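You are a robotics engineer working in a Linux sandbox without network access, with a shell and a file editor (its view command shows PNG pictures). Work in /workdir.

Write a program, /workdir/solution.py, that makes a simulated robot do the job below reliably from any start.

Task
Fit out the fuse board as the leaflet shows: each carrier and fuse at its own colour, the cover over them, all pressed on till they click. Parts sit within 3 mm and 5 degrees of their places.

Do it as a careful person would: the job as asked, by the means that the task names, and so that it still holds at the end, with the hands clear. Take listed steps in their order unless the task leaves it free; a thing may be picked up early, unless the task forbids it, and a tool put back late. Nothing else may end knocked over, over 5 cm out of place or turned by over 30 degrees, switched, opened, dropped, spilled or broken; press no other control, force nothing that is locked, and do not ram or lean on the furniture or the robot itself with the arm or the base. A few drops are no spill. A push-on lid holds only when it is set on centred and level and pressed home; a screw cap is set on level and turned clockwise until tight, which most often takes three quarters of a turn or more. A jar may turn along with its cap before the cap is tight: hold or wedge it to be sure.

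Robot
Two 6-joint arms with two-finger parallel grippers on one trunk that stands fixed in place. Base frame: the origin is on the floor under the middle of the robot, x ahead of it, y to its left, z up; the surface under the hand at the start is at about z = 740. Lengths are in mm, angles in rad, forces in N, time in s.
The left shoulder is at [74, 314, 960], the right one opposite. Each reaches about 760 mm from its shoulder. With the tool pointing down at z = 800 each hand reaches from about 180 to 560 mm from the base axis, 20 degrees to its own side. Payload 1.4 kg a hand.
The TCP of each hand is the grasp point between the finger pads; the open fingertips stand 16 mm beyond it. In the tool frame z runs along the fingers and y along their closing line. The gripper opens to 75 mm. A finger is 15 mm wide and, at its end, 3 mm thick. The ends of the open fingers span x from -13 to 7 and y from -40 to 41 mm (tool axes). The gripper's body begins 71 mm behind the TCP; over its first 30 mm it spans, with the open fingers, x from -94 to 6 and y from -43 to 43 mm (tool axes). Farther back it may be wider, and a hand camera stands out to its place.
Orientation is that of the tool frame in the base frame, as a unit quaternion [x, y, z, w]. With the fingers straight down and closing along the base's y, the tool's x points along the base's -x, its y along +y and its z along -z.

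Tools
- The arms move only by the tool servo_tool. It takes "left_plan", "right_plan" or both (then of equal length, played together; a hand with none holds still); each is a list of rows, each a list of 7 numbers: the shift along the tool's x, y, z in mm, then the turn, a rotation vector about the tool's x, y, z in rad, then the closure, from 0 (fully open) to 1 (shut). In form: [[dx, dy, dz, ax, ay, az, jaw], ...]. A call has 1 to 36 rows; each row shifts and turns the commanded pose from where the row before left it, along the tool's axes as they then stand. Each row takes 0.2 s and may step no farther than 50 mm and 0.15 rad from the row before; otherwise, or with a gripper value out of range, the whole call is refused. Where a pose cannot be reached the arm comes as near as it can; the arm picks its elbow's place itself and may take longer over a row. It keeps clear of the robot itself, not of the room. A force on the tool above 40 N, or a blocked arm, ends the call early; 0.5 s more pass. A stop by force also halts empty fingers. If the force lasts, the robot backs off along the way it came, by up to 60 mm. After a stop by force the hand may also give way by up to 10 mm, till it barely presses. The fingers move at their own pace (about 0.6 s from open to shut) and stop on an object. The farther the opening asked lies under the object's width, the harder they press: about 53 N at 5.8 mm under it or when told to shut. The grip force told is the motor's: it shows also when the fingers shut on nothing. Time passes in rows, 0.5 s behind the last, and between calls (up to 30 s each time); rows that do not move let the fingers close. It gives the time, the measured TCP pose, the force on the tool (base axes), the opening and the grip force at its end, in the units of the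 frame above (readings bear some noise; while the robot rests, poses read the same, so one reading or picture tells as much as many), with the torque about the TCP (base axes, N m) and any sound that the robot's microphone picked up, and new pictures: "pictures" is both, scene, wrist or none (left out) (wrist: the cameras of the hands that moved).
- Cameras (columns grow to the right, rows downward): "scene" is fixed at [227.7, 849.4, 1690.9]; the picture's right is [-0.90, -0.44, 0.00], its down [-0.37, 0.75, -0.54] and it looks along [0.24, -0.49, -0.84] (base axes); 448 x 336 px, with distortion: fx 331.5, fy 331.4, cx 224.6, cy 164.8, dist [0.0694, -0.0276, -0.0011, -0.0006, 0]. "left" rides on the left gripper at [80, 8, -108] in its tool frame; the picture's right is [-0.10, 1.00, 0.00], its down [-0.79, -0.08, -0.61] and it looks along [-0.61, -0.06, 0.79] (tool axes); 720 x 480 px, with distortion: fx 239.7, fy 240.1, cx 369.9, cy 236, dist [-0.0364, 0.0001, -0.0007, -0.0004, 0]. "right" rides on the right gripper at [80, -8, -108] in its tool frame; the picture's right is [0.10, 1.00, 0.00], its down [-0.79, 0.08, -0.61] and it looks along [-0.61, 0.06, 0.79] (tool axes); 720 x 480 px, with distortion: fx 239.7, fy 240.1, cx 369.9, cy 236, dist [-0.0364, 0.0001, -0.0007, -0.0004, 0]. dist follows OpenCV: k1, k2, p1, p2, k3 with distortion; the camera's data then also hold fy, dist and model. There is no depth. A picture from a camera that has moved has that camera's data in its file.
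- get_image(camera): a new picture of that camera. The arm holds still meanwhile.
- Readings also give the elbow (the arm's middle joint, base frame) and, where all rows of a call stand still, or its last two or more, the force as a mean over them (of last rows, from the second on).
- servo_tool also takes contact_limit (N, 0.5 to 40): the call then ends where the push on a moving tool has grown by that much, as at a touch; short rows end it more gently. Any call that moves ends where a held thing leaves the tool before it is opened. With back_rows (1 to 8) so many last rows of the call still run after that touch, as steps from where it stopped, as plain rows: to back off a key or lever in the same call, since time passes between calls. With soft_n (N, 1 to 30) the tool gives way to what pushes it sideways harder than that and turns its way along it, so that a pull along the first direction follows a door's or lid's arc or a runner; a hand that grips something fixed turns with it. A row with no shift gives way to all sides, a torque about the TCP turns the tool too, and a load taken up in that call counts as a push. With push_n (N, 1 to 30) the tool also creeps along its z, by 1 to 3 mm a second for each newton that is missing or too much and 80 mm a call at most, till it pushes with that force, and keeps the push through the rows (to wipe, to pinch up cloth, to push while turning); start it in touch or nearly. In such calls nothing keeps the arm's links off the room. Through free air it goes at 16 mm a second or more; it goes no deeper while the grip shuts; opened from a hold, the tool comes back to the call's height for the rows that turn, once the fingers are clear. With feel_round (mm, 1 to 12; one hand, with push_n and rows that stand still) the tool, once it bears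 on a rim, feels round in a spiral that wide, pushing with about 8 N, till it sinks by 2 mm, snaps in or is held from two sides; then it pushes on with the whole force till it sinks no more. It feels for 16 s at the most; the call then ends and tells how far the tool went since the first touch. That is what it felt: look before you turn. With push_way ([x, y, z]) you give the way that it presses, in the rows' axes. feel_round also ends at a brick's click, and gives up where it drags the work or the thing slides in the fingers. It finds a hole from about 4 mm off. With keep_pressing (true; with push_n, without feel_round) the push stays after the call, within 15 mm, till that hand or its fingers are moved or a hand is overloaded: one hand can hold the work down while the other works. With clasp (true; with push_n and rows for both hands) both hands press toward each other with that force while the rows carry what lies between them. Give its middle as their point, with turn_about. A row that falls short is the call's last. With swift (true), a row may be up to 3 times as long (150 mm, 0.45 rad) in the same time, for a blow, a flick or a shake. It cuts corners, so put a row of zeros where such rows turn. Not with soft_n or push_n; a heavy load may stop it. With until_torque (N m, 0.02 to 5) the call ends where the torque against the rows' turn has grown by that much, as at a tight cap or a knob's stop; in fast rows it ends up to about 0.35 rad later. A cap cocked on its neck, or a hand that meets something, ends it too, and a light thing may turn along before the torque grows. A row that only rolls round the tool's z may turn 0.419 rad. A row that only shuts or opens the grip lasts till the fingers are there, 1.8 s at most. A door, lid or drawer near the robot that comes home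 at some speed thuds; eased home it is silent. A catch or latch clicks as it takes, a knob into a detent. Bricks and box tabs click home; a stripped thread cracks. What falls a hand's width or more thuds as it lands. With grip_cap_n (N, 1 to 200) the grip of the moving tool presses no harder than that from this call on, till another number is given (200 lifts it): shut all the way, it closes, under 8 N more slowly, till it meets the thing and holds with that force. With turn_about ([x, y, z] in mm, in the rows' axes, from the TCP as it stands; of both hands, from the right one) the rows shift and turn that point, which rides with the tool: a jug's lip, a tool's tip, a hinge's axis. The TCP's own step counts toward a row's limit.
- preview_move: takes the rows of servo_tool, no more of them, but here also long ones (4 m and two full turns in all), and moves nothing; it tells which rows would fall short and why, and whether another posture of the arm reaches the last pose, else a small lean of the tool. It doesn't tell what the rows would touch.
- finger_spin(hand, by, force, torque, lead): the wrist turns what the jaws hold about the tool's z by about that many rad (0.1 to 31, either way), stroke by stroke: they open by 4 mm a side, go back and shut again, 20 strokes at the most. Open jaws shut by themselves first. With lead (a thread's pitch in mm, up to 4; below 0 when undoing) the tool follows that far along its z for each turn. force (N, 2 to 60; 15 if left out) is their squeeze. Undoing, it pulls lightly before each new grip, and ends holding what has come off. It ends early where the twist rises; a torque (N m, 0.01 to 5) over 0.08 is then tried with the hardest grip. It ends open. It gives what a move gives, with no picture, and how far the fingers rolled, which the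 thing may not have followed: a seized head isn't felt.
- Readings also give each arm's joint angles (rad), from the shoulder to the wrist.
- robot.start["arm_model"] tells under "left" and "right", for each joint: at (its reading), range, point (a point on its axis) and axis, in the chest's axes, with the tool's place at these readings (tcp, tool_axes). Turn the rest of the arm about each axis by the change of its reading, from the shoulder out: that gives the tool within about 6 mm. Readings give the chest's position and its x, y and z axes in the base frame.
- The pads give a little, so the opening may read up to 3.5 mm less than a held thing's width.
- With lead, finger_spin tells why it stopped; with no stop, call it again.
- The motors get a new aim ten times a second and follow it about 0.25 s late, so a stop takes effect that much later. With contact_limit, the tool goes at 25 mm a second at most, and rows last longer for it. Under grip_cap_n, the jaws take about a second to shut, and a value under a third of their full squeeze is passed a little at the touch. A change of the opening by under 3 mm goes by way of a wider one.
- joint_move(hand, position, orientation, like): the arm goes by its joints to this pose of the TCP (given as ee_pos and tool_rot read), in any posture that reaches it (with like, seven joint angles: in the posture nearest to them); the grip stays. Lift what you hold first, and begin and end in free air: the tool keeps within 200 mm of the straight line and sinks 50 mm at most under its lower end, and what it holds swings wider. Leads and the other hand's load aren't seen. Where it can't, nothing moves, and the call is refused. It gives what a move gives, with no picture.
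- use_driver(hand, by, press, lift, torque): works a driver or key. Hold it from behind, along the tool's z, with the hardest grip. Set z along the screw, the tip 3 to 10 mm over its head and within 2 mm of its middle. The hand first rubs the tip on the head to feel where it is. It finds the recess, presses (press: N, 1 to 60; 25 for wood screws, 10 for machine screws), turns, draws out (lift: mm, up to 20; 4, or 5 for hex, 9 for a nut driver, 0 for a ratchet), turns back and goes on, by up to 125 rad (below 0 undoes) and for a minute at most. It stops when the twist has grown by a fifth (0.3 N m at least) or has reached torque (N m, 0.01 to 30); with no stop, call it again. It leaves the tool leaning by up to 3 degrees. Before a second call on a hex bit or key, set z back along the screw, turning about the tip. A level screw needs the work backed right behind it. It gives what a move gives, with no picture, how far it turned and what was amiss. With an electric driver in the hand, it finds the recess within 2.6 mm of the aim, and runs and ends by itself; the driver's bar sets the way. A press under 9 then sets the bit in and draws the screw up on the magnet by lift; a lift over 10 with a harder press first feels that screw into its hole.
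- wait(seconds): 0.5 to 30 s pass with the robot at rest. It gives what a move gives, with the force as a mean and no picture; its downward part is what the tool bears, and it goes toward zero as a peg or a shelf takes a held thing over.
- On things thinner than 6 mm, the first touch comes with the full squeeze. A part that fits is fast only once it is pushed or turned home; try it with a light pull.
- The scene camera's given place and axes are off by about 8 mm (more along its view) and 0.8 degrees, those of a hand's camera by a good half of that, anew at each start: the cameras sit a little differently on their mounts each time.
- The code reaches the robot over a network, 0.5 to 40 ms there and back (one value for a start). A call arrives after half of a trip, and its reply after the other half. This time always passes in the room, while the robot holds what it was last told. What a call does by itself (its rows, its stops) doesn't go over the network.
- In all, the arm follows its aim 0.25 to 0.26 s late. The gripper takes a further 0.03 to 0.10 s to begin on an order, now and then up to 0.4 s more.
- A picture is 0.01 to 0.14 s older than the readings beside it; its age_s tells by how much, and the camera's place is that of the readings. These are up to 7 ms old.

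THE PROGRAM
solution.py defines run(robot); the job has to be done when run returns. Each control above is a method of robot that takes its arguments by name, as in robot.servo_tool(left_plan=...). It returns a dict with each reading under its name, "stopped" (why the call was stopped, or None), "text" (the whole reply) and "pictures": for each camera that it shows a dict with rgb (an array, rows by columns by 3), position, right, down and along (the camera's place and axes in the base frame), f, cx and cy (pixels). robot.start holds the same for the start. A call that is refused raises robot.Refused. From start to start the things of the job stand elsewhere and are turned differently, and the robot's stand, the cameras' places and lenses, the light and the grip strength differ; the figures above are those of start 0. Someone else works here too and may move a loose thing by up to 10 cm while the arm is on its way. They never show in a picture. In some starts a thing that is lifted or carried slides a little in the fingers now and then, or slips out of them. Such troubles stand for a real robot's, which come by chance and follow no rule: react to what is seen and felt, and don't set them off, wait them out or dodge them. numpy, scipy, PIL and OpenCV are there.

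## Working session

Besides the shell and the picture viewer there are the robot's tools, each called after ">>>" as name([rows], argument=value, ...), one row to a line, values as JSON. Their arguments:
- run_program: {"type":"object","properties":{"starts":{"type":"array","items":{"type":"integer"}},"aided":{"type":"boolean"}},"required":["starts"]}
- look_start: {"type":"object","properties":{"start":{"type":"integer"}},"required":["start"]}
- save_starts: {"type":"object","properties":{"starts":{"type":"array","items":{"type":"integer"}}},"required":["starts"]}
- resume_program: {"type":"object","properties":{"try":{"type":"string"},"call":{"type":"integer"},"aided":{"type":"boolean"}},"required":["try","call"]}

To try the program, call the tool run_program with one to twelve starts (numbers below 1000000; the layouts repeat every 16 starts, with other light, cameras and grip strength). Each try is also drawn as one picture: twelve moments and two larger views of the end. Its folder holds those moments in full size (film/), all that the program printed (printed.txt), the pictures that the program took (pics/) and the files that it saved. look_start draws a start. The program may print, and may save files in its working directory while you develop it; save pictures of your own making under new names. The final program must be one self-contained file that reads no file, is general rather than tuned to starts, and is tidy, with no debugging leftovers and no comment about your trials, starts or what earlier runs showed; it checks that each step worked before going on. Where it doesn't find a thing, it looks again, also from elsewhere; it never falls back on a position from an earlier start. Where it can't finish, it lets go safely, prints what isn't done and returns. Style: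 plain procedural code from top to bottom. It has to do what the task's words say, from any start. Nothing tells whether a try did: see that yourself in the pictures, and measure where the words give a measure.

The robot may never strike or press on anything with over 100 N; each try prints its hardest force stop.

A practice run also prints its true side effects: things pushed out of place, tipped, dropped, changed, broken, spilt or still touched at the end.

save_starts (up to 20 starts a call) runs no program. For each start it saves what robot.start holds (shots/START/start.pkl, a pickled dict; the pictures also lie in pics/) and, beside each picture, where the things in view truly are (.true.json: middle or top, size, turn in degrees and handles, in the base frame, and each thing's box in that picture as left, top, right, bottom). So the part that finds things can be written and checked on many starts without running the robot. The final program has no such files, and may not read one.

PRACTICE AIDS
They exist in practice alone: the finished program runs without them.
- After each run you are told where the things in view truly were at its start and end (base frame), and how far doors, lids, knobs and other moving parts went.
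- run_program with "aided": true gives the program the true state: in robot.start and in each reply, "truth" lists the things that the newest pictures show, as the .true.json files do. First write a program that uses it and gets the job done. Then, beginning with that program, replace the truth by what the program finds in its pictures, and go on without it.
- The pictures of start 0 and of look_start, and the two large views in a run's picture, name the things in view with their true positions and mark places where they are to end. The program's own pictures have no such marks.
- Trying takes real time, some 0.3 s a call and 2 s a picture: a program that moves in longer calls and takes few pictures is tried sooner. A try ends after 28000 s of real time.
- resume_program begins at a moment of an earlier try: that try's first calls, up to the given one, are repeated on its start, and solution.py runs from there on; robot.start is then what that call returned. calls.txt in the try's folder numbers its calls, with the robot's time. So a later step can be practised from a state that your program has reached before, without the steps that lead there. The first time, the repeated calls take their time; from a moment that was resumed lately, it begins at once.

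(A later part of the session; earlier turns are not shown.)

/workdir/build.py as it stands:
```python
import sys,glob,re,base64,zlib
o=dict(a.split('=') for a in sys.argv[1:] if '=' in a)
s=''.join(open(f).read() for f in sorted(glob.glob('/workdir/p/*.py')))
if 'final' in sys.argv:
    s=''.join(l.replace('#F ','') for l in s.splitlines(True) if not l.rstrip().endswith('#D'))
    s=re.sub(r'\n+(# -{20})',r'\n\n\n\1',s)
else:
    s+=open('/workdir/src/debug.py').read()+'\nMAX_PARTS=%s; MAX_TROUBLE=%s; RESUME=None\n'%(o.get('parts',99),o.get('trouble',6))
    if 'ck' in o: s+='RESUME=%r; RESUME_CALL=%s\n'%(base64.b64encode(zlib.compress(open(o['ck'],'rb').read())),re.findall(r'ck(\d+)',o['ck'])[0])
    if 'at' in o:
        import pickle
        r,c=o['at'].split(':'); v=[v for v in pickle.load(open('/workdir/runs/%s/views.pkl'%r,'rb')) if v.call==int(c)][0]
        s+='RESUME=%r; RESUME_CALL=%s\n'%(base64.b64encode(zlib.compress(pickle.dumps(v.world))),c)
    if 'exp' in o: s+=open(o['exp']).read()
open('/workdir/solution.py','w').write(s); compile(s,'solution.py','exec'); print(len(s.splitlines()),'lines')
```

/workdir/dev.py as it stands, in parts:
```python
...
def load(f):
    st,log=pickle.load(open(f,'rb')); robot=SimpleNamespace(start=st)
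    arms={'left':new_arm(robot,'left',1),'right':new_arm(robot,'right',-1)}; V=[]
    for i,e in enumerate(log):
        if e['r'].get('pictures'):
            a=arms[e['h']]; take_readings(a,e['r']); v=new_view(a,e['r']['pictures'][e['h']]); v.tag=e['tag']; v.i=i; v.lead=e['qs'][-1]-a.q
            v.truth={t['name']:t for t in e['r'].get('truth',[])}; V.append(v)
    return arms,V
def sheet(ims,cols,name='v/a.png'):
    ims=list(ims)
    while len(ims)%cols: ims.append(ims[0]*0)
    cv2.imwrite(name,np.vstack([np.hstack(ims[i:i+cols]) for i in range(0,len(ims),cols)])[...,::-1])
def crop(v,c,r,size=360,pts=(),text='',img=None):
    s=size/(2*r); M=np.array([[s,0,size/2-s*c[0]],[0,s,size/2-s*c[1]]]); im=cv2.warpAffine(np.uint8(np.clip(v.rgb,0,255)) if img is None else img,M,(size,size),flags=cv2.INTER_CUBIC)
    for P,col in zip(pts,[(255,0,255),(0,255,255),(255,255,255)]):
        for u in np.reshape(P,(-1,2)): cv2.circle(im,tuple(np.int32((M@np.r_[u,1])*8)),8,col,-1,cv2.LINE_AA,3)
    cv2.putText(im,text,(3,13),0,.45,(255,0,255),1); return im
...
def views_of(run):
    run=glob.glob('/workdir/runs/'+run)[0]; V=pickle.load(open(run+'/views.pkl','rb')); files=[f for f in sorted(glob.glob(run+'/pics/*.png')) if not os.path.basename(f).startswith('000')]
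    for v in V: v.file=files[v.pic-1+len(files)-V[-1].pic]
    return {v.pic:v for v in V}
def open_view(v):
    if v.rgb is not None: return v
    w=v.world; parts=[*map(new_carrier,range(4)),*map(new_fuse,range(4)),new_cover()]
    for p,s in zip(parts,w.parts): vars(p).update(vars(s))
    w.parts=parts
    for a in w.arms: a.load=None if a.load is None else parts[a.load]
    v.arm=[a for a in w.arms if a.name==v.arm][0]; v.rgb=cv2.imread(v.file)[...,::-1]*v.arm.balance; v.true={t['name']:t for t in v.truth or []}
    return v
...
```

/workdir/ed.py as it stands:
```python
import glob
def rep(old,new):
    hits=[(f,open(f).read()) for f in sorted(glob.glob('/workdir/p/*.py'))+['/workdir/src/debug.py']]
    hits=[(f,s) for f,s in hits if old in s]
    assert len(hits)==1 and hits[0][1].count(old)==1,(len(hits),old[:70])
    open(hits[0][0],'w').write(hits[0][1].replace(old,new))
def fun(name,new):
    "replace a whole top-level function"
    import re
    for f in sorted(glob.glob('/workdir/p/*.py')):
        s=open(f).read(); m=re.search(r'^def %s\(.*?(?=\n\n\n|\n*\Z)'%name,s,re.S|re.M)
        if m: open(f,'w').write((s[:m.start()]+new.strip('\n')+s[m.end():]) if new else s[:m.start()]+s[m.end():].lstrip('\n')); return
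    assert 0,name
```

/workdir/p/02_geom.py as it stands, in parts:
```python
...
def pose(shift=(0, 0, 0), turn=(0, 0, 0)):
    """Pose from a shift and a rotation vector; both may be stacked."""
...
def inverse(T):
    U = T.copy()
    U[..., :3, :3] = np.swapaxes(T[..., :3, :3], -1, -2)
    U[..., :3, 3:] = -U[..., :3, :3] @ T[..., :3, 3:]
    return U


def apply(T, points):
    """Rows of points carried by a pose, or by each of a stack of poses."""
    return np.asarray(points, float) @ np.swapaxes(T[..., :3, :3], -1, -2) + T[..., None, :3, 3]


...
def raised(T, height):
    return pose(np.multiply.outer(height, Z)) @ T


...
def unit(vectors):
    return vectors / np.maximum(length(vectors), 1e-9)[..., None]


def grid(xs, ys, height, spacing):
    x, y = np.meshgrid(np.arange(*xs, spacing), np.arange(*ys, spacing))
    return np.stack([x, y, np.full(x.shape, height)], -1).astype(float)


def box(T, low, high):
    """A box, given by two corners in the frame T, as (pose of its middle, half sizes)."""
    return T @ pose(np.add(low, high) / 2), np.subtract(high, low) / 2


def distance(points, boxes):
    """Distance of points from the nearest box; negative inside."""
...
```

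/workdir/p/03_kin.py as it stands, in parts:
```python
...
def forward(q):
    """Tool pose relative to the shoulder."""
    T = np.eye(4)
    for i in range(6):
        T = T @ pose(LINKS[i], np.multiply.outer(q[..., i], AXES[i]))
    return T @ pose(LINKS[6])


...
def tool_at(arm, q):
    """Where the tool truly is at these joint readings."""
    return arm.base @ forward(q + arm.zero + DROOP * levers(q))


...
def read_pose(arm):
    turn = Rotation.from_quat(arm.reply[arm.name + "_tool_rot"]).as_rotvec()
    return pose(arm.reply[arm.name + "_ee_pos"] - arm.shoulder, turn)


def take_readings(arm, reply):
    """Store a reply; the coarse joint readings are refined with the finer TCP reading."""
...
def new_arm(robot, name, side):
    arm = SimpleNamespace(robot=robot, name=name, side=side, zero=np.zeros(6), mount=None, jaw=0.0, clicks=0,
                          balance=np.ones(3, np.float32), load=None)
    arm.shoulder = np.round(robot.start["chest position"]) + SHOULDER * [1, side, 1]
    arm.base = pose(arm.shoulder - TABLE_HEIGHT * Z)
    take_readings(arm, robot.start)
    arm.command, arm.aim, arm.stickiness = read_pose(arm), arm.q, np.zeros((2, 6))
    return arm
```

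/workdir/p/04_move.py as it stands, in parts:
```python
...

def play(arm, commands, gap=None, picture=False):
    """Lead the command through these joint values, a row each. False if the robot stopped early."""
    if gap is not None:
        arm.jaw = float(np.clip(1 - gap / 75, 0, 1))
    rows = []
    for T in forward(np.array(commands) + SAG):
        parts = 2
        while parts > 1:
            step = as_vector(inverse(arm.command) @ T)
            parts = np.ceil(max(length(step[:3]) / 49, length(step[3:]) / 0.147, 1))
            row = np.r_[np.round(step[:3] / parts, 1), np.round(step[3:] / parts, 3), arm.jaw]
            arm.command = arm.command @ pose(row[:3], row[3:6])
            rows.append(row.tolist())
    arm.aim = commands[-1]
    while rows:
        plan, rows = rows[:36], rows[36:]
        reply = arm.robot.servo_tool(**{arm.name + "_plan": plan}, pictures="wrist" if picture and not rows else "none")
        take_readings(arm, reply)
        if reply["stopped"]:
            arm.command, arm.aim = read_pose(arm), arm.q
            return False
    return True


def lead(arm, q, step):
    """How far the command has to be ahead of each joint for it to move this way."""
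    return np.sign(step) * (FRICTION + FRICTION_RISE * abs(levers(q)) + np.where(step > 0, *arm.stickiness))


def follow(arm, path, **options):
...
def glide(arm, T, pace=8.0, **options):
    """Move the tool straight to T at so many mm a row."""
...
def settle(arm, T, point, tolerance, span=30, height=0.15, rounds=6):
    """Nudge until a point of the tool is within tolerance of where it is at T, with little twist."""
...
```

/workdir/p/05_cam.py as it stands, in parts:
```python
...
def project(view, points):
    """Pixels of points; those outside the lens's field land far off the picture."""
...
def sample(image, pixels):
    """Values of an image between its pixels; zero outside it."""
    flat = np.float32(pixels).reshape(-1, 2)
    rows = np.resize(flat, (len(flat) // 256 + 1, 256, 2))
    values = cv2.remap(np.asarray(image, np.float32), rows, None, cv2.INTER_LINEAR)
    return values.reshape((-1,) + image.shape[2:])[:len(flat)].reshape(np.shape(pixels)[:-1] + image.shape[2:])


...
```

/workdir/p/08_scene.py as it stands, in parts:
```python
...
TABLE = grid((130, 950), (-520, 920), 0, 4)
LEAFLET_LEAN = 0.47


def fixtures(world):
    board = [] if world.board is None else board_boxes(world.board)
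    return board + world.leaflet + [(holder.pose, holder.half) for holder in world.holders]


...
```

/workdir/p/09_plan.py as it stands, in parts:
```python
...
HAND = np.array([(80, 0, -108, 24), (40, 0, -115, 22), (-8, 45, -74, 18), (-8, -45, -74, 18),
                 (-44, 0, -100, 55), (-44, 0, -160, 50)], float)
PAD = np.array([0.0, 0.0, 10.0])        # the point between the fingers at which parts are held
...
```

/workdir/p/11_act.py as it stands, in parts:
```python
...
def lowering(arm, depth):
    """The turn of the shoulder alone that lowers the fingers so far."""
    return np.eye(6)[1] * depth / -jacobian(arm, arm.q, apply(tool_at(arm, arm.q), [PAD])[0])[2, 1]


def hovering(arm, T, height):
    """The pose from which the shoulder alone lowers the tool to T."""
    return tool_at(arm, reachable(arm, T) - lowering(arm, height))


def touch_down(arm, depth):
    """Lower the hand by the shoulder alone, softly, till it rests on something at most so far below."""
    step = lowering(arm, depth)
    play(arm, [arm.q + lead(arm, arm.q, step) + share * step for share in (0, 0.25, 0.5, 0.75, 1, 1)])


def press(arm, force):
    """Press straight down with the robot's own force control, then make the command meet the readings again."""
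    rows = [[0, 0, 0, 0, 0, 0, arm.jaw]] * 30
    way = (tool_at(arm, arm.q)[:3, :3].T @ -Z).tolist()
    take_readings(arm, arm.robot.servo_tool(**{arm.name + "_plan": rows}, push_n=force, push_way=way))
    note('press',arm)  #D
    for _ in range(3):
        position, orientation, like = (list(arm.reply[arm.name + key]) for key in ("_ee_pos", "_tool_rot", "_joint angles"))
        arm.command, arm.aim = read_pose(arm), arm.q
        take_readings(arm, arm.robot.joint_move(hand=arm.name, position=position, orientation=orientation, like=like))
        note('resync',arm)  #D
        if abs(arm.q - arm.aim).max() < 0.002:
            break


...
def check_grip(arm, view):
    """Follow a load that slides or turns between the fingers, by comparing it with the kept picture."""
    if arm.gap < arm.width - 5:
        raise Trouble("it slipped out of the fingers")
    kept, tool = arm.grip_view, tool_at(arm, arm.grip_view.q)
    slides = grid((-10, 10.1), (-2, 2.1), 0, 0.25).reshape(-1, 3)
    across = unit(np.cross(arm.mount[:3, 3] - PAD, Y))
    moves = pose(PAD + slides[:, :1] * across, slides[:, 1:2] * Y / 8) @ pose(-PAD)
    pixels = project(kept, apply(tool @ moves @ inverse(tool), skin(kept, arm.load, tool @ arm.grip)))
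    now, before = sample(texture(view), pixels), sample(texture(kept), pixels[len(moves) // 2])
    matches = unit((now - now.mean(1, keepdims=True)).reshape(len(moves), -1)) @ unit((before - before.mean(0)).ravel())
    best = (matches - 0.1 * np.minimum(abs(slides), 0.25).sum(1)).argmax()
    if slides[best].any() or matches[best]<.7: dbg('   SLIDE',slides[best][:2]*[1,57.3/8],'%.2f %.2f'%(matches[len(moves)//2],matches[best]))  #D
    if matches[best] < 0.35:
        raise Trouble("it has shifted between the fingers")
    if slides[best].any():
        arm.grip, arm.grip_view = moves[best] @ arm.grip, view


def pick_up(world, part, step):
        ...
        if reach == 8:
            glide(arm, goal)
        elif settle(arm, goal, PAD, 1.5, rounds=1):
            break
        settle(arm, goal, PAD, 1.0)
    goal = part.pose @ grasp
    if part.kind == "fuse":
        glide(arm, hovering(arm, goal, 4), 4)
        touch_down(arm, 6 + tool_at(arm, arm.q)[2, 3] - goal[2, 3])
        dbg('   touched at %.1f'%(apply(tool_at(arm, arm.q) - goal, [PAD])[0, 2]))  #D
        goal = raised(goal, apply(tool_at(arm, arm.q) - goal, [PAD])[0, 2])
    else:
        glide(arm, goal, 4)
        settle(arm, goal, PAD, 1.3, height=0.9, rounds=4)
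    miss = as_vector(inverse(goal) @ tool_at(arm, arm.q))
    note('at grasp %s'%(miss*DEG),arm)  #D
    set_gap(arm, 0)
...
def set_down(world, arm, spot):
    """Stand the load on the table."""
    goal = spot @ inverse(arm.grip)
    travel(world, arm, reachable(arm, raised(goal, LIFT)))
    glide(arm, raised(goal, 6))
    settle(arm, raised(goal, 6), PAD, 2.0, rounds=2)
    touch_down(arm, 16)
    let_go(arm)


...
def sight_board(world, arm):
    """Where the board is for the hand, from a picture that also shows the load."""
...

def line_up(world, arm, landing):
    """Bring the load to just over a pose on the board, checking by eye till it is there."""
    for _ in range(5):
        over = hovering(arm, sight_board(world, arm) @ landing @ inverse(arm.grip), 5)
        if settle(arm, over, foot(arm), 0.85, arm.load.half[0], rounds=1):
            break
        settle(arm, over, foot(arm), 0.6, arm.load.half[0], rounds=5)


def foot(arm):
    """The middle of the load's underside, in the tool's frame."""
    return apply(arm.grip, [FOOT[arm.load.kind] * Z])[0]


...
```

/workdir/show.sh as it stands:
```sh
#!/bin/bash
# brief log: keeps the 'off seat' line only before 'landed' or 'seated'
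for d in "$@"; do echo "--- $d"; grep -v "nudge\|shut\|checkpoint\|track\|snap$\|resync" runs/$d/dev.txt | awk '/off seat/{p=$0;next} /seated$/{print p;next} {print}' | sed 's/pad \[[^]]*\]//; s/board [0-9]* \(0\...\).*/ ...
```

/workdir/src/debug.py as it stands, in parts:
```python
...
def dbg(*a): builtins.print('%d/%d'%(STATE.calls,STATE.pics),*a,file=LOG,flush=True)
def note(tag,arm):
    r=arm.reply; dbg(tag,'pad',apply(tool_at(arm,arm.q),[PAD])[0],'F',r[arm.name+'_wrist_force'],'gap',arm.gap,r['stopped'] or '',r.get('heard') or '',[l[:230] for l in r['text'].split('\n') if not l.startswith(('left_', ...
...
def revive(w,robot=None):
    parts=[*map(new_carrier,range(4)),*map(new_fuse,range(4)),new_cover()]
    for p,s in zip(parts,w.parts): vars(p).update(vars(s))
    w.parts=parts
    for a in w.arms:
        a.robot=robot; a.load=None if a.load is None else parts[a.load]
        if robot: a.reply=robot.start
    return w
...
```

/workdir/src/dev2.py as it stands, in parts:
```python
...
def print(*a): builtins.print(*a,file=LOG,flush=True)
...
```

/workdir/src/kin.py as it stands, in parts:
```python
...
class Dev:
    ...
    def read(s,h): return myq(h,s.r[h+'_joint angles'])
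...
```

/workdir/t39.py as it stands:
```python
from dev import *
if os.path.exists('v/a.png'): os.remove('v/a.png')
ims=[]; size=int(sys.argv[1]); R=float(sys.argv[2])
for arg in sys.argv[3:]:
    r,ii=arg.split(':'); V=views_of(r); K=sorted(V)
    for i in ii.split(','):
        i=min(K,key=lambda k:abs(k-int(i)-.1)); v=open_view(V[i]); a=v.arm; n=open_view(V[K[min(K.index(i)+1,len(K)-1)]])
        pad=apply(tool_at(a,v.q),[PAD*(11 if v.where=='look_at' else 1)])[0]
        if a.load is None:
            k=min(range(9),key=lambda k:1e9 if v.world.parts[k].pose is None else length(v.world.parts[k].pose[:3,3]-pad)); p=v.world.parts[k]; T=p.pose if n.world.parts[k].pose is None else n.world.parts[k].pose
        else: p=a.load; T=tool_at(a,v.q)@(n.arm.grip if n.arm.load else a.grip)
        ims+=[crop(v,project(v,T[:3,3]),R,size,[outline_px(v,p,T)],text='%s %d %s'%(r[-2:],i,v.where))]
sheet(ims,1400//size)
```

>>> run_program(starts=[8], aided=true)

```text
start 8: the program ran to its end; ended at 17 s after 522 calls; force stops 0; side effects: none; picture: runs/032_start8/film.png
truly, at the start (base frame, mm): slate fuse board middle [477.0, 240.0, 758.0], turned -116.0 degrees; green fuse carrier middle [377.0, 486.0, 769.0], turned -97.0 degrees; green fuse middle [365.0, -5.0, 757.0], turned -90.0 degrees; yellow fuse carrier middle [516.0, 558.0, 761.0], turned -76.0 degrees; yellow fuse middle [262.0, -114.0, 747.0], turned 53.0 degrees; red fuse carrier middle [370.0, 426.0, 769.0], turned -97.0 degrees; red fuse middle [270.0, 145.0, 747.0], turned -102.0 degrees; blue fuse carrier middle [385.0, 545.0, 769.0], turned -97.0 degrees; blue fuse middle [275.0, 61.0, 747.0], turned 45.0 degrees; clear fuse cover middle [510.0, -34.0, 783.0], turned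 -72.0 degrees; fuse holder middle [365.0, -30.0, 747.0], turned -90.0 degrees; carrier holder middle [381.0, 515.0, 751.0], turned -97.0 degrees
truly, at the end (base frame, mm): slate fuse board middle [477.0, 240.0, 758.0], turned -116.0 degrees; green fuse carrier middle [377.0, 486.0, 769.0], turned -97.0 degrees; green fuse middle [365.0, -5.0, 757.0], turned -90.0 degrees; yellow fuse carrier middle [516.0, 558.0, 761.0], turned -76.0 degrees; yellow fuse middle [262.0, -114.0, 747.0], turned 53.0 degrees; red fuse carrier middle [370.0, 426.0, 769.0], turned -97.0 degrees; red fuse middle [270.0, 145.0, 747.0], turned -102.0 degrees; blue fuse carrier middle [385.0, 545.0, 769.0], turned -97.0 degrees; blue fuse middle [275.0, 61.0, 747.0], turned 45.0 degrees; clear fuse cover middle [510.0, -34.0, 783.0], turned -72.0 degrees; carrier holder middle [381.0, 515.0, 751.0], turned -97.0 degrees
```

```bash
cd /workdir && cat > t45.py <<'E'
from dev import *
import re,collections
out=pickle.load(open('runs/032_start8/prev.pkl','rb'))
print(collections.Counter(re.sub(r'[-\d.]+','#',r)[:130] for n,q,r in out).most_common(6))
T=np.array([pose((60,300 if n=='left' else -300,220))@forward(q) for n,q,r in out]); Q=np.array([q for n,q,r in out]); bad=np.array(['body' in r for n,q,r in out]); print(bad.sum())
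pad=apply(T,[PAD])[:,0]
for i in np.flatnonzero(bad)[::3]: print(out[i][0],pad[i].round(),Q[i],(apply(T[i],HAND[:,:3])[:,0]-HAND[:,3]).round(),re.findall('short by.{9}',out[i][2])[-1:])
E
python3 t45.py
```

```text
[('every row is in reach', 446), ("right hand would fall short: row # (row #: the arm would meet the robot's body; short by # mm and # rad; no clear posture reaches ", 50), ("left hand would fall short: row # (row #: the arm would meet the robot's body; short by # mm and # rad; no clear posture reaches t", 20), ("right hand would fall short: row #, # (row #: the arm would meet the robot's body; short by # mm and # rad; no clear posture reach", 4)]
74
left [276. 468.  58.] [ 0.69 -0.07  2.81 -0.26  0.08  0.1 ] [137. 162. 195. 243. 192. 166.] ['short by 58.0 mm ']
left [269. 123.  20.] [-0.71  0.31  2.39  0.27 -0.21 -0.94] [140. 178. 226. 248. 227. 217.] ['short by 18.0 mm ']
left [234.  13.  49.] [-1.11  0.19  2.63 -0.39 -0.22 -0.26] [110. 130. 211. 148. 149. 126.] ['short by 81.0 mm ']
left [303. 195.  25.] [-0.64  0.2   2.63 -0.   -0.55 -1.04] [161. 187. 226. 268. 222. 196.] ['short by 38.0 mm ']
left [256. 133.  55.] [-0.6  -0.12  2.89 -0.3   0.21  0.26] [151. 168. 246. 173. 179. 161.] ['short by 22.0 mm ']
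left [289. -39.  41.] [-1.03  0.61  1.8   0.53 -0.34 -1.06] [147. 183. 244. 249. 233. 215.] ['short by 7.0 mm a']
left [ 220. -128.   57.] [-1.4   0.56  2.06 -0.13 -0.64 -0.68] [ 71.  91. 172. 128. 116.  81.] ['short by 74.0 mm ']
right [274. -11.  27.] [1.04 0.61 1.87 0.74 0.45 1.78] [157. 183. 263. 203. 212. 197.] ['short by 24.0 mm ']
right [248. 165.  20.] [ 1.24  1.06  1.05  1.03 -0.09 -1.81] [313. 276. 225. 233. 158. 168.] ['short by 38.0 mm ']
right [264.  18.  38.] [1.1  0.59 1.86 0.66 0.45 1.53] [128. 160. 239. 200. 201. 183.] ['short by 17.0 mm ']
right [ 261. -158.   25.] [0.76 0.2  2.54 0.29 0.43 1.31] [134. 163. 243. 194. 199. 182.] ['short by 38.0 mm ']
right [ 294. -157.   13.] [0.56 0.3  2.47 0.08 0.11 0.37] [160. 197. 250. 267. 248. 235.] ['short by 19.0 mm ']
right [ 262. -110.   41.] [ 1.16  0.52  2.19  0.6   0.43 -1.16] [251. 225. 180. 243. 143. 129.] ['short by 71.0 mm ']
right [256. -11.  34.] [ 1.31  0.71  1.87  0.69  0.46 -1.25] [245. 214. 175. 222. 124. 105.] ['short by 81.0 mm ']
right [ 287. -235.   30.] [ 0.24  0.01  2.8  -0.14 -0.11 -0.21] [151. 182. 220. 261. 221. 201.] ['short by 35.0 mm ']
right [237.  51.  33.] [ 1.33  0.94  1.38  1.02  0.3  -0.95] [234. 209. 160. 227. 127. 118.] ['short by 64.0 mm ']
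right [269.  34.  30.] [ 1.08  0.46  2.55 -0.75  0.2   0.17] [148. 163. 177. 243. 174. 147.] ['short by 78.0 mm ']
right [265.  40.  44.] [ 1.16  0.69  1.67  0.78  0.05 -1.33] [298. 268. 209. 264. 170. 172.] ['short by 19.0 mm ']
right [283. 179.  32.] [1.17 1.1  0.94 0.92 0.32 1.07] [142. 179. 239. 246. 229. 213.] ['short by 14.0 mm ']
right [ 277. -202.   48.] [ 0.6  -0.09  2.82 -0.07  0.38  0.63] [121. 151. 223. 212. 195. 166.] ['short by 57.0 mm ']
right [256. 132.  48.] [ 1.24  0.59  1.99 -0.11  0.35  0.41] [126. 147. 170. 228. 169. 143.] ['short by 67.0 mm ']
right [290.  55.  12.] [ 1.08  0.58  2.17 -0.2   0.31  0.43] [151. 176. 210. 257. 207. 181.] ['short by 89.0 mm ']
right [ 302. -142.   14.] [ 0.88  0.36  2.81 -0.66  0.66  0.71] [137. 159. 227. 223. 191. 150.] ['short by 23.0 mm ']
right [269. -39.  10.] [ 0.98  0.41  2.39 -0.07  0.3   0.6 ] [124. 156. 205. 233. 200. 177.] ['short by 84.0 mm ']
right [291. 152.  28.] [1.29 1.16 0.92 1.1  0.8  1.66] [135. 158. 236. 206. 190. 154.] ['short by 77.0 mm ']
```

```bash
cd /workdir && cat >> t45.py <<'E'
print('-----')
from scipy.optimize import minimize
def marg(x):
    balls=np.array([(80,0,-108,x[3]),(-44,0,-100,x[4]),(-44,0,-160,x[5]),(-8,45,-74,x[6]),(-8,-45,-74,x[6])])
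    return (distance(apply(T,balls[:,:3]),[box(np.eye(4),(-200,-x[2],x[1]),(x[0],x[2],220))])-balls[:,3]).min(1)
x0=np.array([140,70,420,24,55,50,18.])
r=minimize(lambda x:np.logaddexp(0,np.where(bad,1,-1)*marg(x)/2).sum()+1e-3*((x-x0)**2).sum(),x0,method='Powell'); print(r.x,r.fun); m=marg(r.x); print(np.sort(m[bad])[-8:],np.sort(m[~bad])[:8])
def marg2(x): return (distance(apply(T,HAND[:,:3]),[box(np.eye(4),(-200,-x[2],x[1]),(x[0],x[2],220))])-HAND[:,3]).min(1)
r=minimize(lambda x:(np.where(bad,5,1)*np.logaddexp(0,np.where(bad,1,-1)*marg2(x)/2)).sum(),x0[:3],method='Powell'); print(r.x,r.fun); m=marg2(r.x); print(np.sort(m[bad])[-8:],np.sort(m[~bad])[:18])
T=(pose((60,300,220))@forward(np.array([-1.11,0.95,1.35,0.72,-0.09,-0.45])))[None]; print(marg2(r.x))
E
python3 t45.py | sed -n '/-----/,$p'
```

```text
-----
[158.42  34.   381.53  10.01  59.45  37.44   8.35] 285.2607143897441
[13.44 15.38 15.96 16.1  16.96 17.59 19.29 21.4 ] [-52.84 -41.97 -40.33 -33.23 -30.43 -28.66 -23.8  -20.56]
[159.94 -66.45 373.31] 461.78621817346266
[0.45 0.6  1.45 2.08 3.59 3.78 5.89 9.65] [-68.35 -57.48 -55.83 -48.74 -45.94 -44.16 -39.31 -36.07 -30.18 -29.69 -28.42 -25.55 -24.47 -17.61 -17.6  -16.54 -15.98 -15.65]
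[-5.86]
```

```bash
cd /workdir && sed -i '/^print(.-----/,$d' t45.py && cat >> t45.py <<'E'
print('-----')
from scipy.optimize import differential_evolution as de
def marg(x):
    balls=np.array([(80,0,-108,x[3]),(-44,0,-100,x[4]),(-44,0,-160,x[5]),(-8,45,-74,x[6]),(-8,-45,-74,x[6])])
    return (distance(apply(T,balls[:,:3]),[box(np.eye(4),(-200,-x[2],x[1]),(x[0],x[2],x[7]))])-balls[:,3]).min(1)
r=de(lambda x:np.minimum(np.logaddexp(0,np.where(bad,1,-1)*marg(x)/2),6).sum(),[(80,220),(-100,180),(330,480),(20,50),(20,60),(20,60),(5,30),(100,240)],maxiter=150,seed=0,polish=False); print(r.x,r.fun); m=marg(r.x); print(np.sort(m[bad])[-8:],np.sort(m[~bad])[:8])
def marg2(x): return (distance(apply(T,HAND[:,:3]),[box(np.eye(4),(-200,-x[2],x[1]),(x[0],x[2],x[3]))])-HAND[:,3]).min(1)
r=de(lambda x:(np.where(bad,5,1)*np.logaddexp(0,np.where(bad,1,-1)*marg2(x)/2)).sum(),[(80,220),(-100,180),(330,480),(100,240)],seed=0,polish=False); print(r.x,r.fun); m=marg2(r.x); print(np.sort(m[bad])[-8:],np.sort(m[~bad])[:18])
T=(pose((60,300,220))@forward(np.array([-1.11,0.95,1.35,0.72,-0.09,-0.45])))[None]; print(marg2(r.x))
E
python3 t45.py | sed -n '/-----/,$p'
```

```text
-----
[166.49 -31.05 390.93  20.02  59.91  32.72   5.44 105.56] 33.44011127266252
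[-1.02 -0.49 -0.15  1.21  3.32  7.12  9.44 14.45] [-6.71 -5.1  -2.11 -1.35 -0.73  0.68  0.97  1.99]
[167.26 -79.38 375.23 109.48] 164.29359252883467
[-3.73 -3.54 -3.35 -2.84 -1.43  8.57 10.96 16.36] [-13.11  -9.84  -9.74  -9.43  -8.63  -7.22  -6.86  -6.62  -5.61  -5.27  -4.66  -4.51  -4.41  -4.24  -3.93  -3.76  -3.37  -2.07]
[-13.18]
```

```bash
cd /workdir && cat > e1.py <<'E'
from ed import *
fun('press','''
def press(arm, force):
    """Press straight down with the robot's own force control, then take the force off again."""
    rows = [[0, 0, 0, 0, 0, 0, arm.jaw]] * 30
    way = (tool_at(arm, arm.q)[:3, :3].T @ -Z).tolist()
    take_readings(arm, arm.robot.servo_tool(**{arm.name + "_plan": rows}, push_n=force, push_way=way))
    note('press',arm)  #D
    regain_command(arm)
''')
rep('''def play(arm, commands''','''def regain_command(arm):
    """After the robot has changed the commanded pose by itself, set that to the pose which it reads."""
    position, orientation, like = (list(arm.reply[arm.name + key]) for key in ("_ee_pos", "_tool_rot", "_joint angles"))
    try:
        reply = arm.robot.joint_move(hand=arm.name, position=position, orientation=orientation, like=like)
        arm.command, arm.aim, arm.adrift = read_pose(arm), arm.q, False
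        take_readings(arm, reply)
    except arm.robot.Refused:
        arm.adrift = True
    if arm.adrift: dbg('ADRIFT')  #D


def play(arm, commands''')
rep('''            return False
    return True


def lead''','''            return False
        arm.adrift |= "out of reach" in reply["text"]
        if "out of reach" in reply["text"]: note('short',arm)  #D
    if arm.adrift and not picture:
        regain_command(arm)
    return True


def lead''')
rep("load=None)\n    arm.shoulder","load=None, adrift=False)\n    arm.shoulder")
rep('''LEAFLET_LEAN = 0.47
''','''LEAFLET_LEAN = 0.47
PLATFORM = box(np.eye(4), (-200, -390, -100), (170, 390, 110))      # what the arms are mounted on
''')
rep("return board + world.leaflet + [(","return [PLATFORM] + board + world.leaflet + [(")
fun('touch_down','''
def touch_down(arm, T):
    """Lower the hand by the shoulder alone, softly, till it rests on something at about the height of T."""
    step = lowering(arm, apply(tool_at(arm, arm.q) - T, [PAD])[0, 2] + 7)
    play(arm, [arm.q + lead(arm, arm.q, step) + share * step for share in (0, 0.25, 0.5, 0.75, 1, 1)])
''')
rep("touch_down(arm, 6 + tool_at(arm, arm.q)[2, 3] - goal[2, 3])","touch_down(arm, goal)")
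rep('''    glide(arm, raised(goal, 6))
    settle(arm, raised(goal, 6), PAD, 2.0, rounds=2)
    touch_down(arm, 16)
''','''    glide(arm, hovering(arm, goal, 6))
    touch_down(arm, goal)
''')
fun('line_up','''
def land(world, arm, landing):
    """Bring the load to just over a pose on the board, checking by eye till it is there, and lower it."""
    span = max(arm.load.half[0], 35)
    for _ in range(5):
        goal = sight_board(world, arm) @ landing @ inverse(arm.grip)
        if settle(arm, hovering(arm, goal, 5), foot(arm), 0.9, span, rounds=1):
            break
        settle(arm, hovering(arm, goal, 5), foot(arm), 0.7, span, rounds=5)
    touch_down(arm, goal)
''')
rep('''        line_up(world, arm, landing)
        touch_down(arm, 13)
''','''        land(world, arm, landing)
''')
E
python3 e1.py && python3 build.py trouble=0 ck=runs/031_start8/ck212.pkl
```

```text
1526 lines
```

>>> resume_program(try="031_start8", call=212, aided=true)

```text
start 8: the program ran to its end; ended at 420 s after 1 calls; force stops 0; side effects: none; picture: runs/033_start8/film.png
truly, at the start (base frame, mm): slate fuse board middle [477.0, 240.0, 758.0], turned -116.0 degrees; green fuse carrier middle [377.0, 486.0, 769.0], turned -97.0 degrees; green fuse middle [365.0, -5.0, 757.0], turned -90.0 degrees; yellow fuse carrier middle [516.0, 558.0, 761.0], turned -76.0 degrees; yellow fuse middle [262.0, -114.0, 747.0], turned 53.0 degrees; red fuse carrier middle [370.0, 426.0, 769.0], turned -97.0 degrees; red fuse middle [270.0, 145.0, 747.0], turned -102.0 degrees; blue fuse carrier middle [385.0, 545.0, 769.0], turned -97.0 degrees; blue fuse middle [275.0, 61.0, 747.0], turned 45.0 degrees; clear fuse cover middle [510.0, -34.0, 783.0], turned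 -72.0 degrees; fuse holder middle [365.0, -30.0, 747.0], turned -90.0 degrees; carrier holder middle [381.0, 515.0, 751.0], turned -97.0 degrees
truly, at the end (base frame, mm): slate fuse board middle [477.0, 240.0, 758.0], turned -116.0 degrees; green fuse carrier middle [522.0, 308.0, 784.0], turned -116.0 degrees; green fuse middle [522.0, 308.0, 804.0], turned -116.0 degrees; yellow fuse carrier middle [498.0, 260.0, 784.0], turned -116.0 degrees; yellow fuse middle [262.0, -114.0, 747.0], turned 53.0 degrees; red fuse carrier middle [474.0, 212.0, 784.0], turned -116.0 degrees; red fuse middle [270.0, 145.0, 747.0], turned -102.0 degrees; blue fuse carrier middle [450.0, 163.0, 784.0], turned -116.0 degrees; blue fuse middle [275.0, 61.0, 747.0], turned 45.0 degrees; clear fuse cover middle [510.0, -34.0, 783.0], turned -72.0 degrees; carrier holder middle [381.0, 515.0, 751.0], turned -97.0 degrees
44, in play
    arm.adrift |= "out of reach" in reply["text"]
    ^^^^^^^^^^
AttributeError: 'types.SimpleNamespace' object has no attribute 'adrift'
```

```bash
cd /workdir && python3 - <<'E'
from ed import *
s=open('src/debug.py').read()
if 'adrift' not in s: rep("a.robot=robot; a.load=None if","a.adrift=False; a.robot=robot; a.load=None if")
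E
python3 build.py trouble=0 ck=runs/031_start8/ck212.pkl
```

```text
1526 lines
```

>>> resume_program(try="031_start8", call=212, aided=true)

```text
start 8: the program ran to its end; ended at 566 s after 102 calls; force stops 0; side effects: fb fuse1 is still touched; picture: runs/034_start8/film.png
truly, at the start (base frame, mm): slate fuse board middle [477.0, 240.0, 758.0], turned -116.0 degrees; green fuse carrier middle [377.0, 486.0, 769.0], turned -97.0 degrees; green fuse middle [365.0, -5.0, 757.0], turned -90.0 degrees; yellow fuse carrier middle [516.0, 558.0, 761.0], turned -76.0 degrees; yellow fuse middle [262.0, -114.0, 747.0], turned 53.0 degrees; red fuse carrier middle [370.0, 426.0, 769.0], turned -97.0 degrees; red fuse middle [270.0, 145.0, 747.0], turned -102.0 degrees; blue fuse carrier middle [385.0, 545.0, 769.0], turned -97.0 degrees; blue fuse middle [275.0, 61.0, 747.0], turned 45.0 degrees; clear fuse cover middle [510.0, -34.0, 783.0], turned -72.0 degrees; fuse holder middle [365.0, -30.0, 747.0], turned -90.0 degrees; carrier holder middle [381.0, 515.0, 751.0], turned -97.0 degrees
truly, at the end (base frame, mm): slate fuse board middle [477.0, 240.0, 758.0], turned -116.0 degrees; green fuse carrier middle [522.0, 308.0, 784.0], turned -116.0 degrees; green fuse middle [522.0, 308.0, 804.0], turned -116.0 degrees; yellow fuse carrier middle [498.0, 260.0, 784.0], turned -116.0 degrees; yellow fuse middle [505.0, 256.0, 810.0], turned 63.0 degrees; red fuse carrier middle [474.0, 212.0, 784.0], turned -116.0 degrees; red fuse middle [270.0, 145.0, 747.0], turned -102.0 degrees; blue fuse carrier middle [450.0, 163.0, 784.0], turned -116.0 degrees; blue fuse middle [275.0, 61.0, 747.0], turned 45.0 degrees; clear fuse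 cover middle [510.0, -34.0, 783.0], turned -72.0 degrees; leaflet middle [765.0, 321.0, 873.0], turned -94.0 degrees; carrier holder middle [381.0, 515.0, 751.0], turned -97.0 degrees; fuse holder middle [365.0, -30.0, 747.0], turned -90.0 degrees
yellow fuse: it did not click home; looking again
```

```bash
cd /workdir && W=170 bash show.sh 034_start8; grep -c nudge runs/034_start8/dev.txt; grep track runs/034_start8/dev.txt; python3 t39.py 350 70 034_start8:3,4,5,6,7,12,13,16
```

```text
--- 034_start8
217/2 == yellow fuse [ 259. -112.9 7. ] tilt 0 score [0.8] left lean 0 width 14 x 0 cost 1.4 seat roll 8
227/5 touched at -1.6
227/5 at grasp [-0.2 -0.4 0. -0.2 0.5 0. ] F [-7.3, 12.8, 5.3] gap 31.4 
229/6 grip share 0.62 change [-0.4 0.1 0. -0. 0. -0. ]
233/8 SLIDE [ 3.8 14.3] 0.48 0.61
241/11 landed [-0.6 0.5 -2.2] corrected [-2.5 1.3 0. ]
242/12 SLIDE [1.8 5.4] 0.82 0.88
255/16 landed [-0.6 -0.1 -3.4] corrected [-4.1 1.4 -0.2]
273/21 landed [ 1. -0.8 3.8] corrected [ 4.5 -2.4 0.6]
281/25 landed [ 1.9 0. -3.3] corrected [-1.6 1.6 -0.1]
290/30 landed [ 1.2 -0.1 3.3] corrected [ 4.7 -1.7 0.1]
299/35 landed [-0.4 0.2 -0.8] corrected [-1.3 0.6 0. ]
312/41 landed [ 0.8 -0.6 -2.6] corrected [-1.9 0.7 0. ]
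314/42 !! yellow fuse it did not click home [None, None]
314/42 end real 211 cpu 9
34
220/3    track 0.79 [ 0.1 -4.2  0.   0.   0.  -0.6]
223/4    track 0.74 [-0.8 -1.6  0.  -0.   0.   0.2]
225/5    track 0.73 [-0.6  0.3  0.  -0.   0.   0.1]
```

View /workdir/v/a.png

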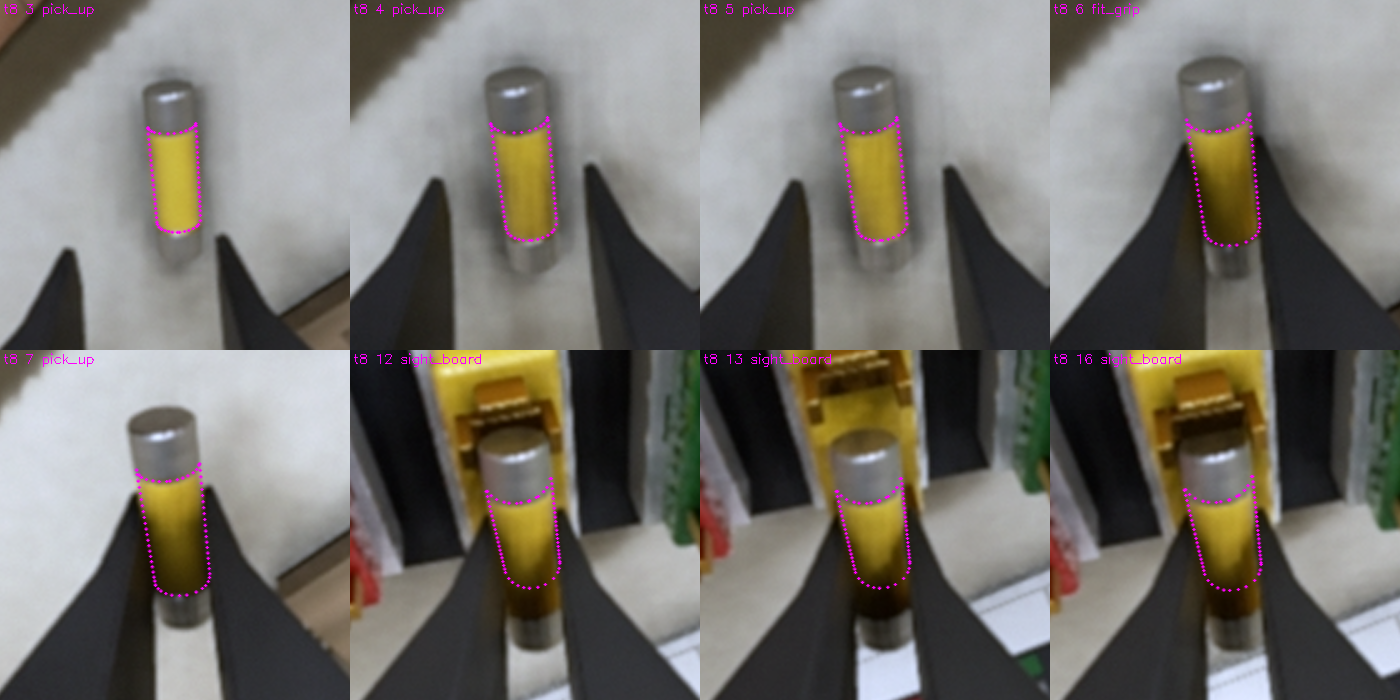

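```bash
cd /workdir && grep "off seat" runs/034_start8/dev.txt | sed 's/board [0-9]* .*//' | tr -s ' ' | head -8; cat > t46.py <<'E'
from dev import *
V=views_of('034_start8'); ims=[]
for i in (6,7,8,9):
    v=open_view(V[i]); T=tool_at(v.arm,v.q); t=v.true['yellow fuse']; print(i,t['centre'],t['tilt'],t['yaw'],apply(T,[PAD])[0],v.gap)
    ims.append(crop(v,project(v,apply(T,[PAD])[0]),70,350,img=np.uint8(255*(np.clip(v.rgb,0,255)/255)**.55)))
print(t); sheet(ims,4)
E
python3 t46.py
```

```text
233/8 off seat [ 0.8 -1.1 32.7 -0.1 13.7 -0.3] true [ 6. -1.7 33. ] yaw 0 tilt 6 
235/9 off seat [ 0.3 -0.4 12.5 -0. 0.3 -0. ] true [ 5.5 -0.8 14. ] yaw -1 tilt 15 
239/10 off seat [ 1.7 1.4 12.9 0.4 0.1 0. ] true [ 6.9 1. 14. ] yaw -1 tilt 15 
241/11 off seat [-0.7 0.2 4.3 -0.1 1.1 -0.2] true [ 4.2 -0.3 6. ] yaw -1 tilt 14 
242/12 off seat [-3.9 0.1 5.7 0. 6.6 -0.2] true [ 4.2 -0.3 6. ] yaw -1 tilt 14 
244/13 off seat [ 2.1 -1.7 12.8 0.2 -0.1 -0.5] true [10.4 -1.7 13. ] yaw -1 tilt 20 
250/14 off seat [ 1.2 2. 11.3 1.1 0.4 0.5] true [ 8.7 1.9 12. ] yaw 0 tilt 20 
253/15 off seat [ 1.4 0.2 11.1 0.6 0.4 0. ] true [ 9.6 0.1 12. ] yaw -1 tilt 20 
6 [261.0, -115.0, 747.0] 2 53.0 [ 263.42 -109.9     4.39] 12.3
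7 [262.0, -116.0, 794.0] 2 53.0 [ 263.95 -110.8    53.25] 12.3
8 [502.0, 256.0, 837.0] 6 64.0 [500.34 261.94  96.6 ] 12.3
9 [502.0, 257.0, 818.0] 15 63.0 [500.67 262.91  78.14] 12.3
{'name': 'yellow fuse', 'centre': [502.0, 257.0, 818.0], 'size': [14.0, 51.0, 14.0], 'yaw': 63.0, 'tilt': 15, 'foot_top_z': [805.0, 831.0]}
```

View /workdir/v/a.png

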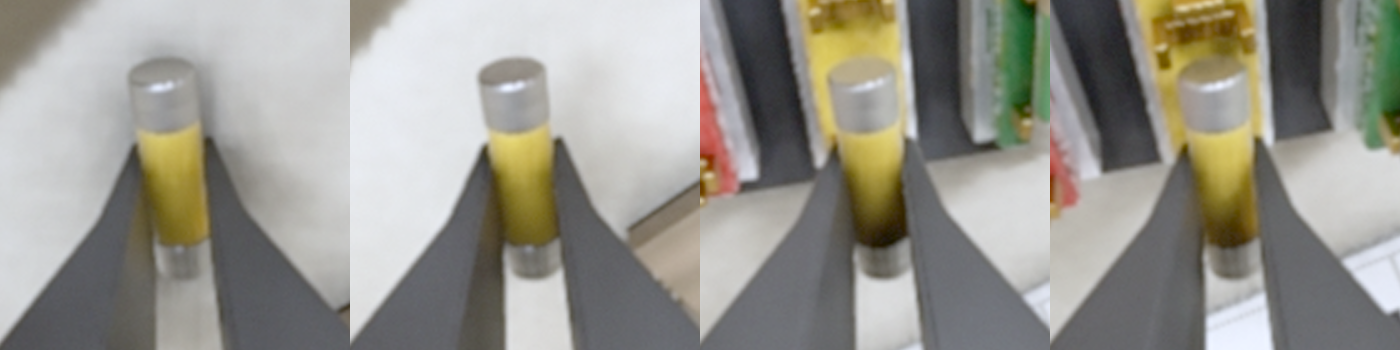

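```bash
cd /workdir && cat > t44.py <<'E'
from dev import *
def tex(view,mode):
    g=view.rgb.min(2)/(view.rgb.max(2)+(20,40,20)[mode])
    g=cv2.GaussianBlur(g,(0,0),0.8)-cv2.GaussianBlur(g,(0,0),3)*(mode<2)
    return g[...,None]*np.ones(2,np.float32)
for r,k,others in (('030',46,(48,60,62)),('030',77,(80,90,106)),('030',111,(114,120,122)),('030',141,(143,)),('034',6,(8,9,11,12,16,30,41))):
  V=views_of(r+'_start8')
  kept=open_view(V[k]); arm=open_view(V[k+1]).arm; tool=tool_at(arm,kept.q)
  for o in others:
    view=open_view(V[o]); s=''
    for w,mode in ((2.5,0),(2.5,1),(2.5,2)):
        skin=apply(tool@arm.grip,grid((-19,19),(-w,w+.1),6.3,.5).reshape(-1,3))
        slides = grid((-10, 10.1), (-2, 2.1), 0, 0.25).reshape(-1, 3)
        across = unit(np.cross(arm.mount[:3, 3] - PAD, Y))
        moves = pose(PAD + slides[:, :1] * across, slides[:, 1:2] * Y / 8) @ pose(-PAD)
        shown = sample(tex(view,mode), project(kept, apply(tool @ moves @ inverse(tool), skin))); ref=sample(tex(kept,mode), project(kept, skin))
        shown=(shown-shown.mean(1,keepdims=True)).reshape(len(moves), -1); ref=(ref-ref.mean(0)).ravel()
        matches = unit(shown) @ unit(ref)
        best = matches.argmax(); s+=' | %5.2f %5.1f %.2f %.2f'%(*slides[best][:2]*[1,57.3/8],matches[len(moves)//2],matches[best])
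    print(r,k,o,s)
E
python3 t44.py
```

```text
030 46 48  |  0.00   1.8 0.96 0.96 |  0.00   1.8 0.96 0.96 |  0.25   1.8 0.99 1.00
030 46 60  |  0.00   0.0 0.96 0.96 |  0.00   0.0 0.96 0.96 |  0.00   0.0 0.99 0.99
030 46 62  | -0.50  -3.6 0.70 0.94 | -0.50  -3.6 0.68 0.95 | -0.50  -3.6 0.95 0.99
030 77 80  |  0.00   0.0 0.96 0.96 |  0.00   0.0 0.96 0.96 |  0.00   0.0 0.99 0.99
030 77 90  | -0.25   0.0 0.95 0.96 | -0.25   0.0 0.93 0.95 |  0.00  -1.8 0.99 0.99
030 77 106  |  0.00  -3.6 0.82 0.95 |  0.00  -3.6 0.80 0.94 |  0.00  -3.6 0.97 0.99
030 111 114  |  0.00   0.0 0.96 0.96 |  0.00   0.0 0.96 0.96 |  0.00   0.0 0.99 0.99
030 111 120  | -0.25  -3.6 0.69 0.95 | -0.25  -3.6 0.66 0.95 | -0.25  -5.4 0.96 0.99
030 111 122  |  2.25  -5.4 -0.00 0.94 |  2.25  -5.4 0.02 0.93 |  2.25  -5.4 0.65 0.99
030 141 143  |  0.00  -1.8 0.84 0.85 |  0.00  -1.8 0.83 0.84 | -0.25  -1.8 0.97 0.97
034 6 8  | -0.50  -1.8 0.73 0.83 | -0.50  -1.8 0.70 0.81 | -0.75  -1.8 0.95 0.98
034 6 9  | -0.50  -1.8 0.81 0.88 | -0.50  -1.8 0.79 0.87 | -0.50  -1.8 0.96 0.98
034 6 11  | -0.50  -1.8 0.78 0.89 | -0.50  -1.8 0.75 0.87 | -0.75  -1.8 0.95 0.98
034 6 12  | -0.50  -1.8 0.80 0.89 | -0.50  -1.8 0.78 0.87 | -0.75  -1.8 0.96 0.98
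034 6 16  | -0.50  -1.8 0.81 0.87 | -0.50  -1.8 0.78 0.85 | -0.50  -1.8 0.95 0.97
034 6 30  | -0.25  -1.8 0.79 0.82 | -0.25  -1.8 0.76 0.80 | -0.50  -1.8 0.95 0.97
034 6 41  | -0.50  -1.8 0.76 0.83 | -0.50  -1.8 0.72 0.80 | -0.75  -3.6 0.95 0.97
```

```bash
cd /workdir && cat > e1.py <<'E'
from ed import *
fun('texture','''
def texture(view, part):
    """The fine detail of a picture; for a fuse, only the changes between paint and bare metal."""
    greyness = view.rgb.min(2) / (view.rgb.max(2) + 20)
    shade = greyness if part.kind == "fuse" else np.log(view.rgb + 30)
    return cv2.GaussianBlur(shade, (0, 0), 0.8) - cv2.GaussianBlur(shade, (0, 0), 3)
''')
rep("sample(texture(view), pixels), sample(texture(kept), pixels[len(moves) // 2])","sample(texture(view, arm.load), pixels), sample(texture(kept, arm.load), pixels[len(moves) // 2])")
rep("(matches - 0.1 * np.minimum(abs(slides), 0.25).sum(1)).argmax()","(matches - 0.13 * slides.any(1)).argmax()")
E
python3 e1.py && python3 build.py trouble=0 ck=runs/031_start8/ck212.pkl
```

```text
1527 lines
```

>>> resume_program(try="031_start8", call=212, aided=true)

```text
start 8: the program ran to its end; ended at 752 s after 196 calls; force stops 0; side effects: none; picture: runs/035_start8/film.png
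truly, at the start (base frame, mm): slate fuse board middle [477.0, 240.0, 758.0], turned -116.0 degrees; green fuse carrier middle [377.0, 486.0, 769.0], turned -97.0 degrees; green fuse middle [365.0, -5.0, 757.0], turned -90.0 degrees; yellow fuse carrier middle [516.0, 558.0, 761.0], turned -76.0 degrees; yellow fuse middle [262.0, -114.0, 747.0], turned 53.0 degrees; red fuse carrier middle [370.0, 426.0, 769.0], turned -97.0 degrees; red fuse middle [270.0, 145.0, 747.0], turned -102.0 degrees; blue fuse carrier middle [385.0, 545.0, 769.0], turned -97.0 degrees; blue fuse middle [275.0, 61.0, 747.0], turned 45.0 degrees; clear fuse cover middle [510.0, -34.0, 783.0], turned -72.0 degrees; fuse holder middle [365.0, -30.0, 747.0], turned -90.0 degrees; carrier holder middle [381.0, 515.0, 751.0], turned -97.0 degrees
truly, at the end (base frame, mm): slate fuse board middle [478.0, 240.0, 758.0], turned -116.0 degrees; green fuse carrier middle [522.0, 308.0, 784.0], turned -116.0 degrees; green fuse middle [522.0, 308.0, 804.0], turned -116.0 degrees; yellow fuse carrier middle [498.0, 260.0, 784.0], turned -116.0 degrees; yellow fuse middle [497.0, 260.0, 805.0], turned 64.0 degrees; red fuse carrier middle [474.0, 212.0, 784.0], turned -116.0 degrees; red fuse middle [474.0, 211.0, 804.0], turned -116.0 degrees; blue fuse carrier middle [450.0, 163.0, 784.0], turned -116.0 degrees; blue fuse middle [451.0, 163.0, 804.0], turned 64.0 degrees; clear fuse cover middle [486.0, 236.0, 802.0], turned -116.0 degrees; carrier holder middle [381.0, 515.0, 751.0], turned -97.0 degrees
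```

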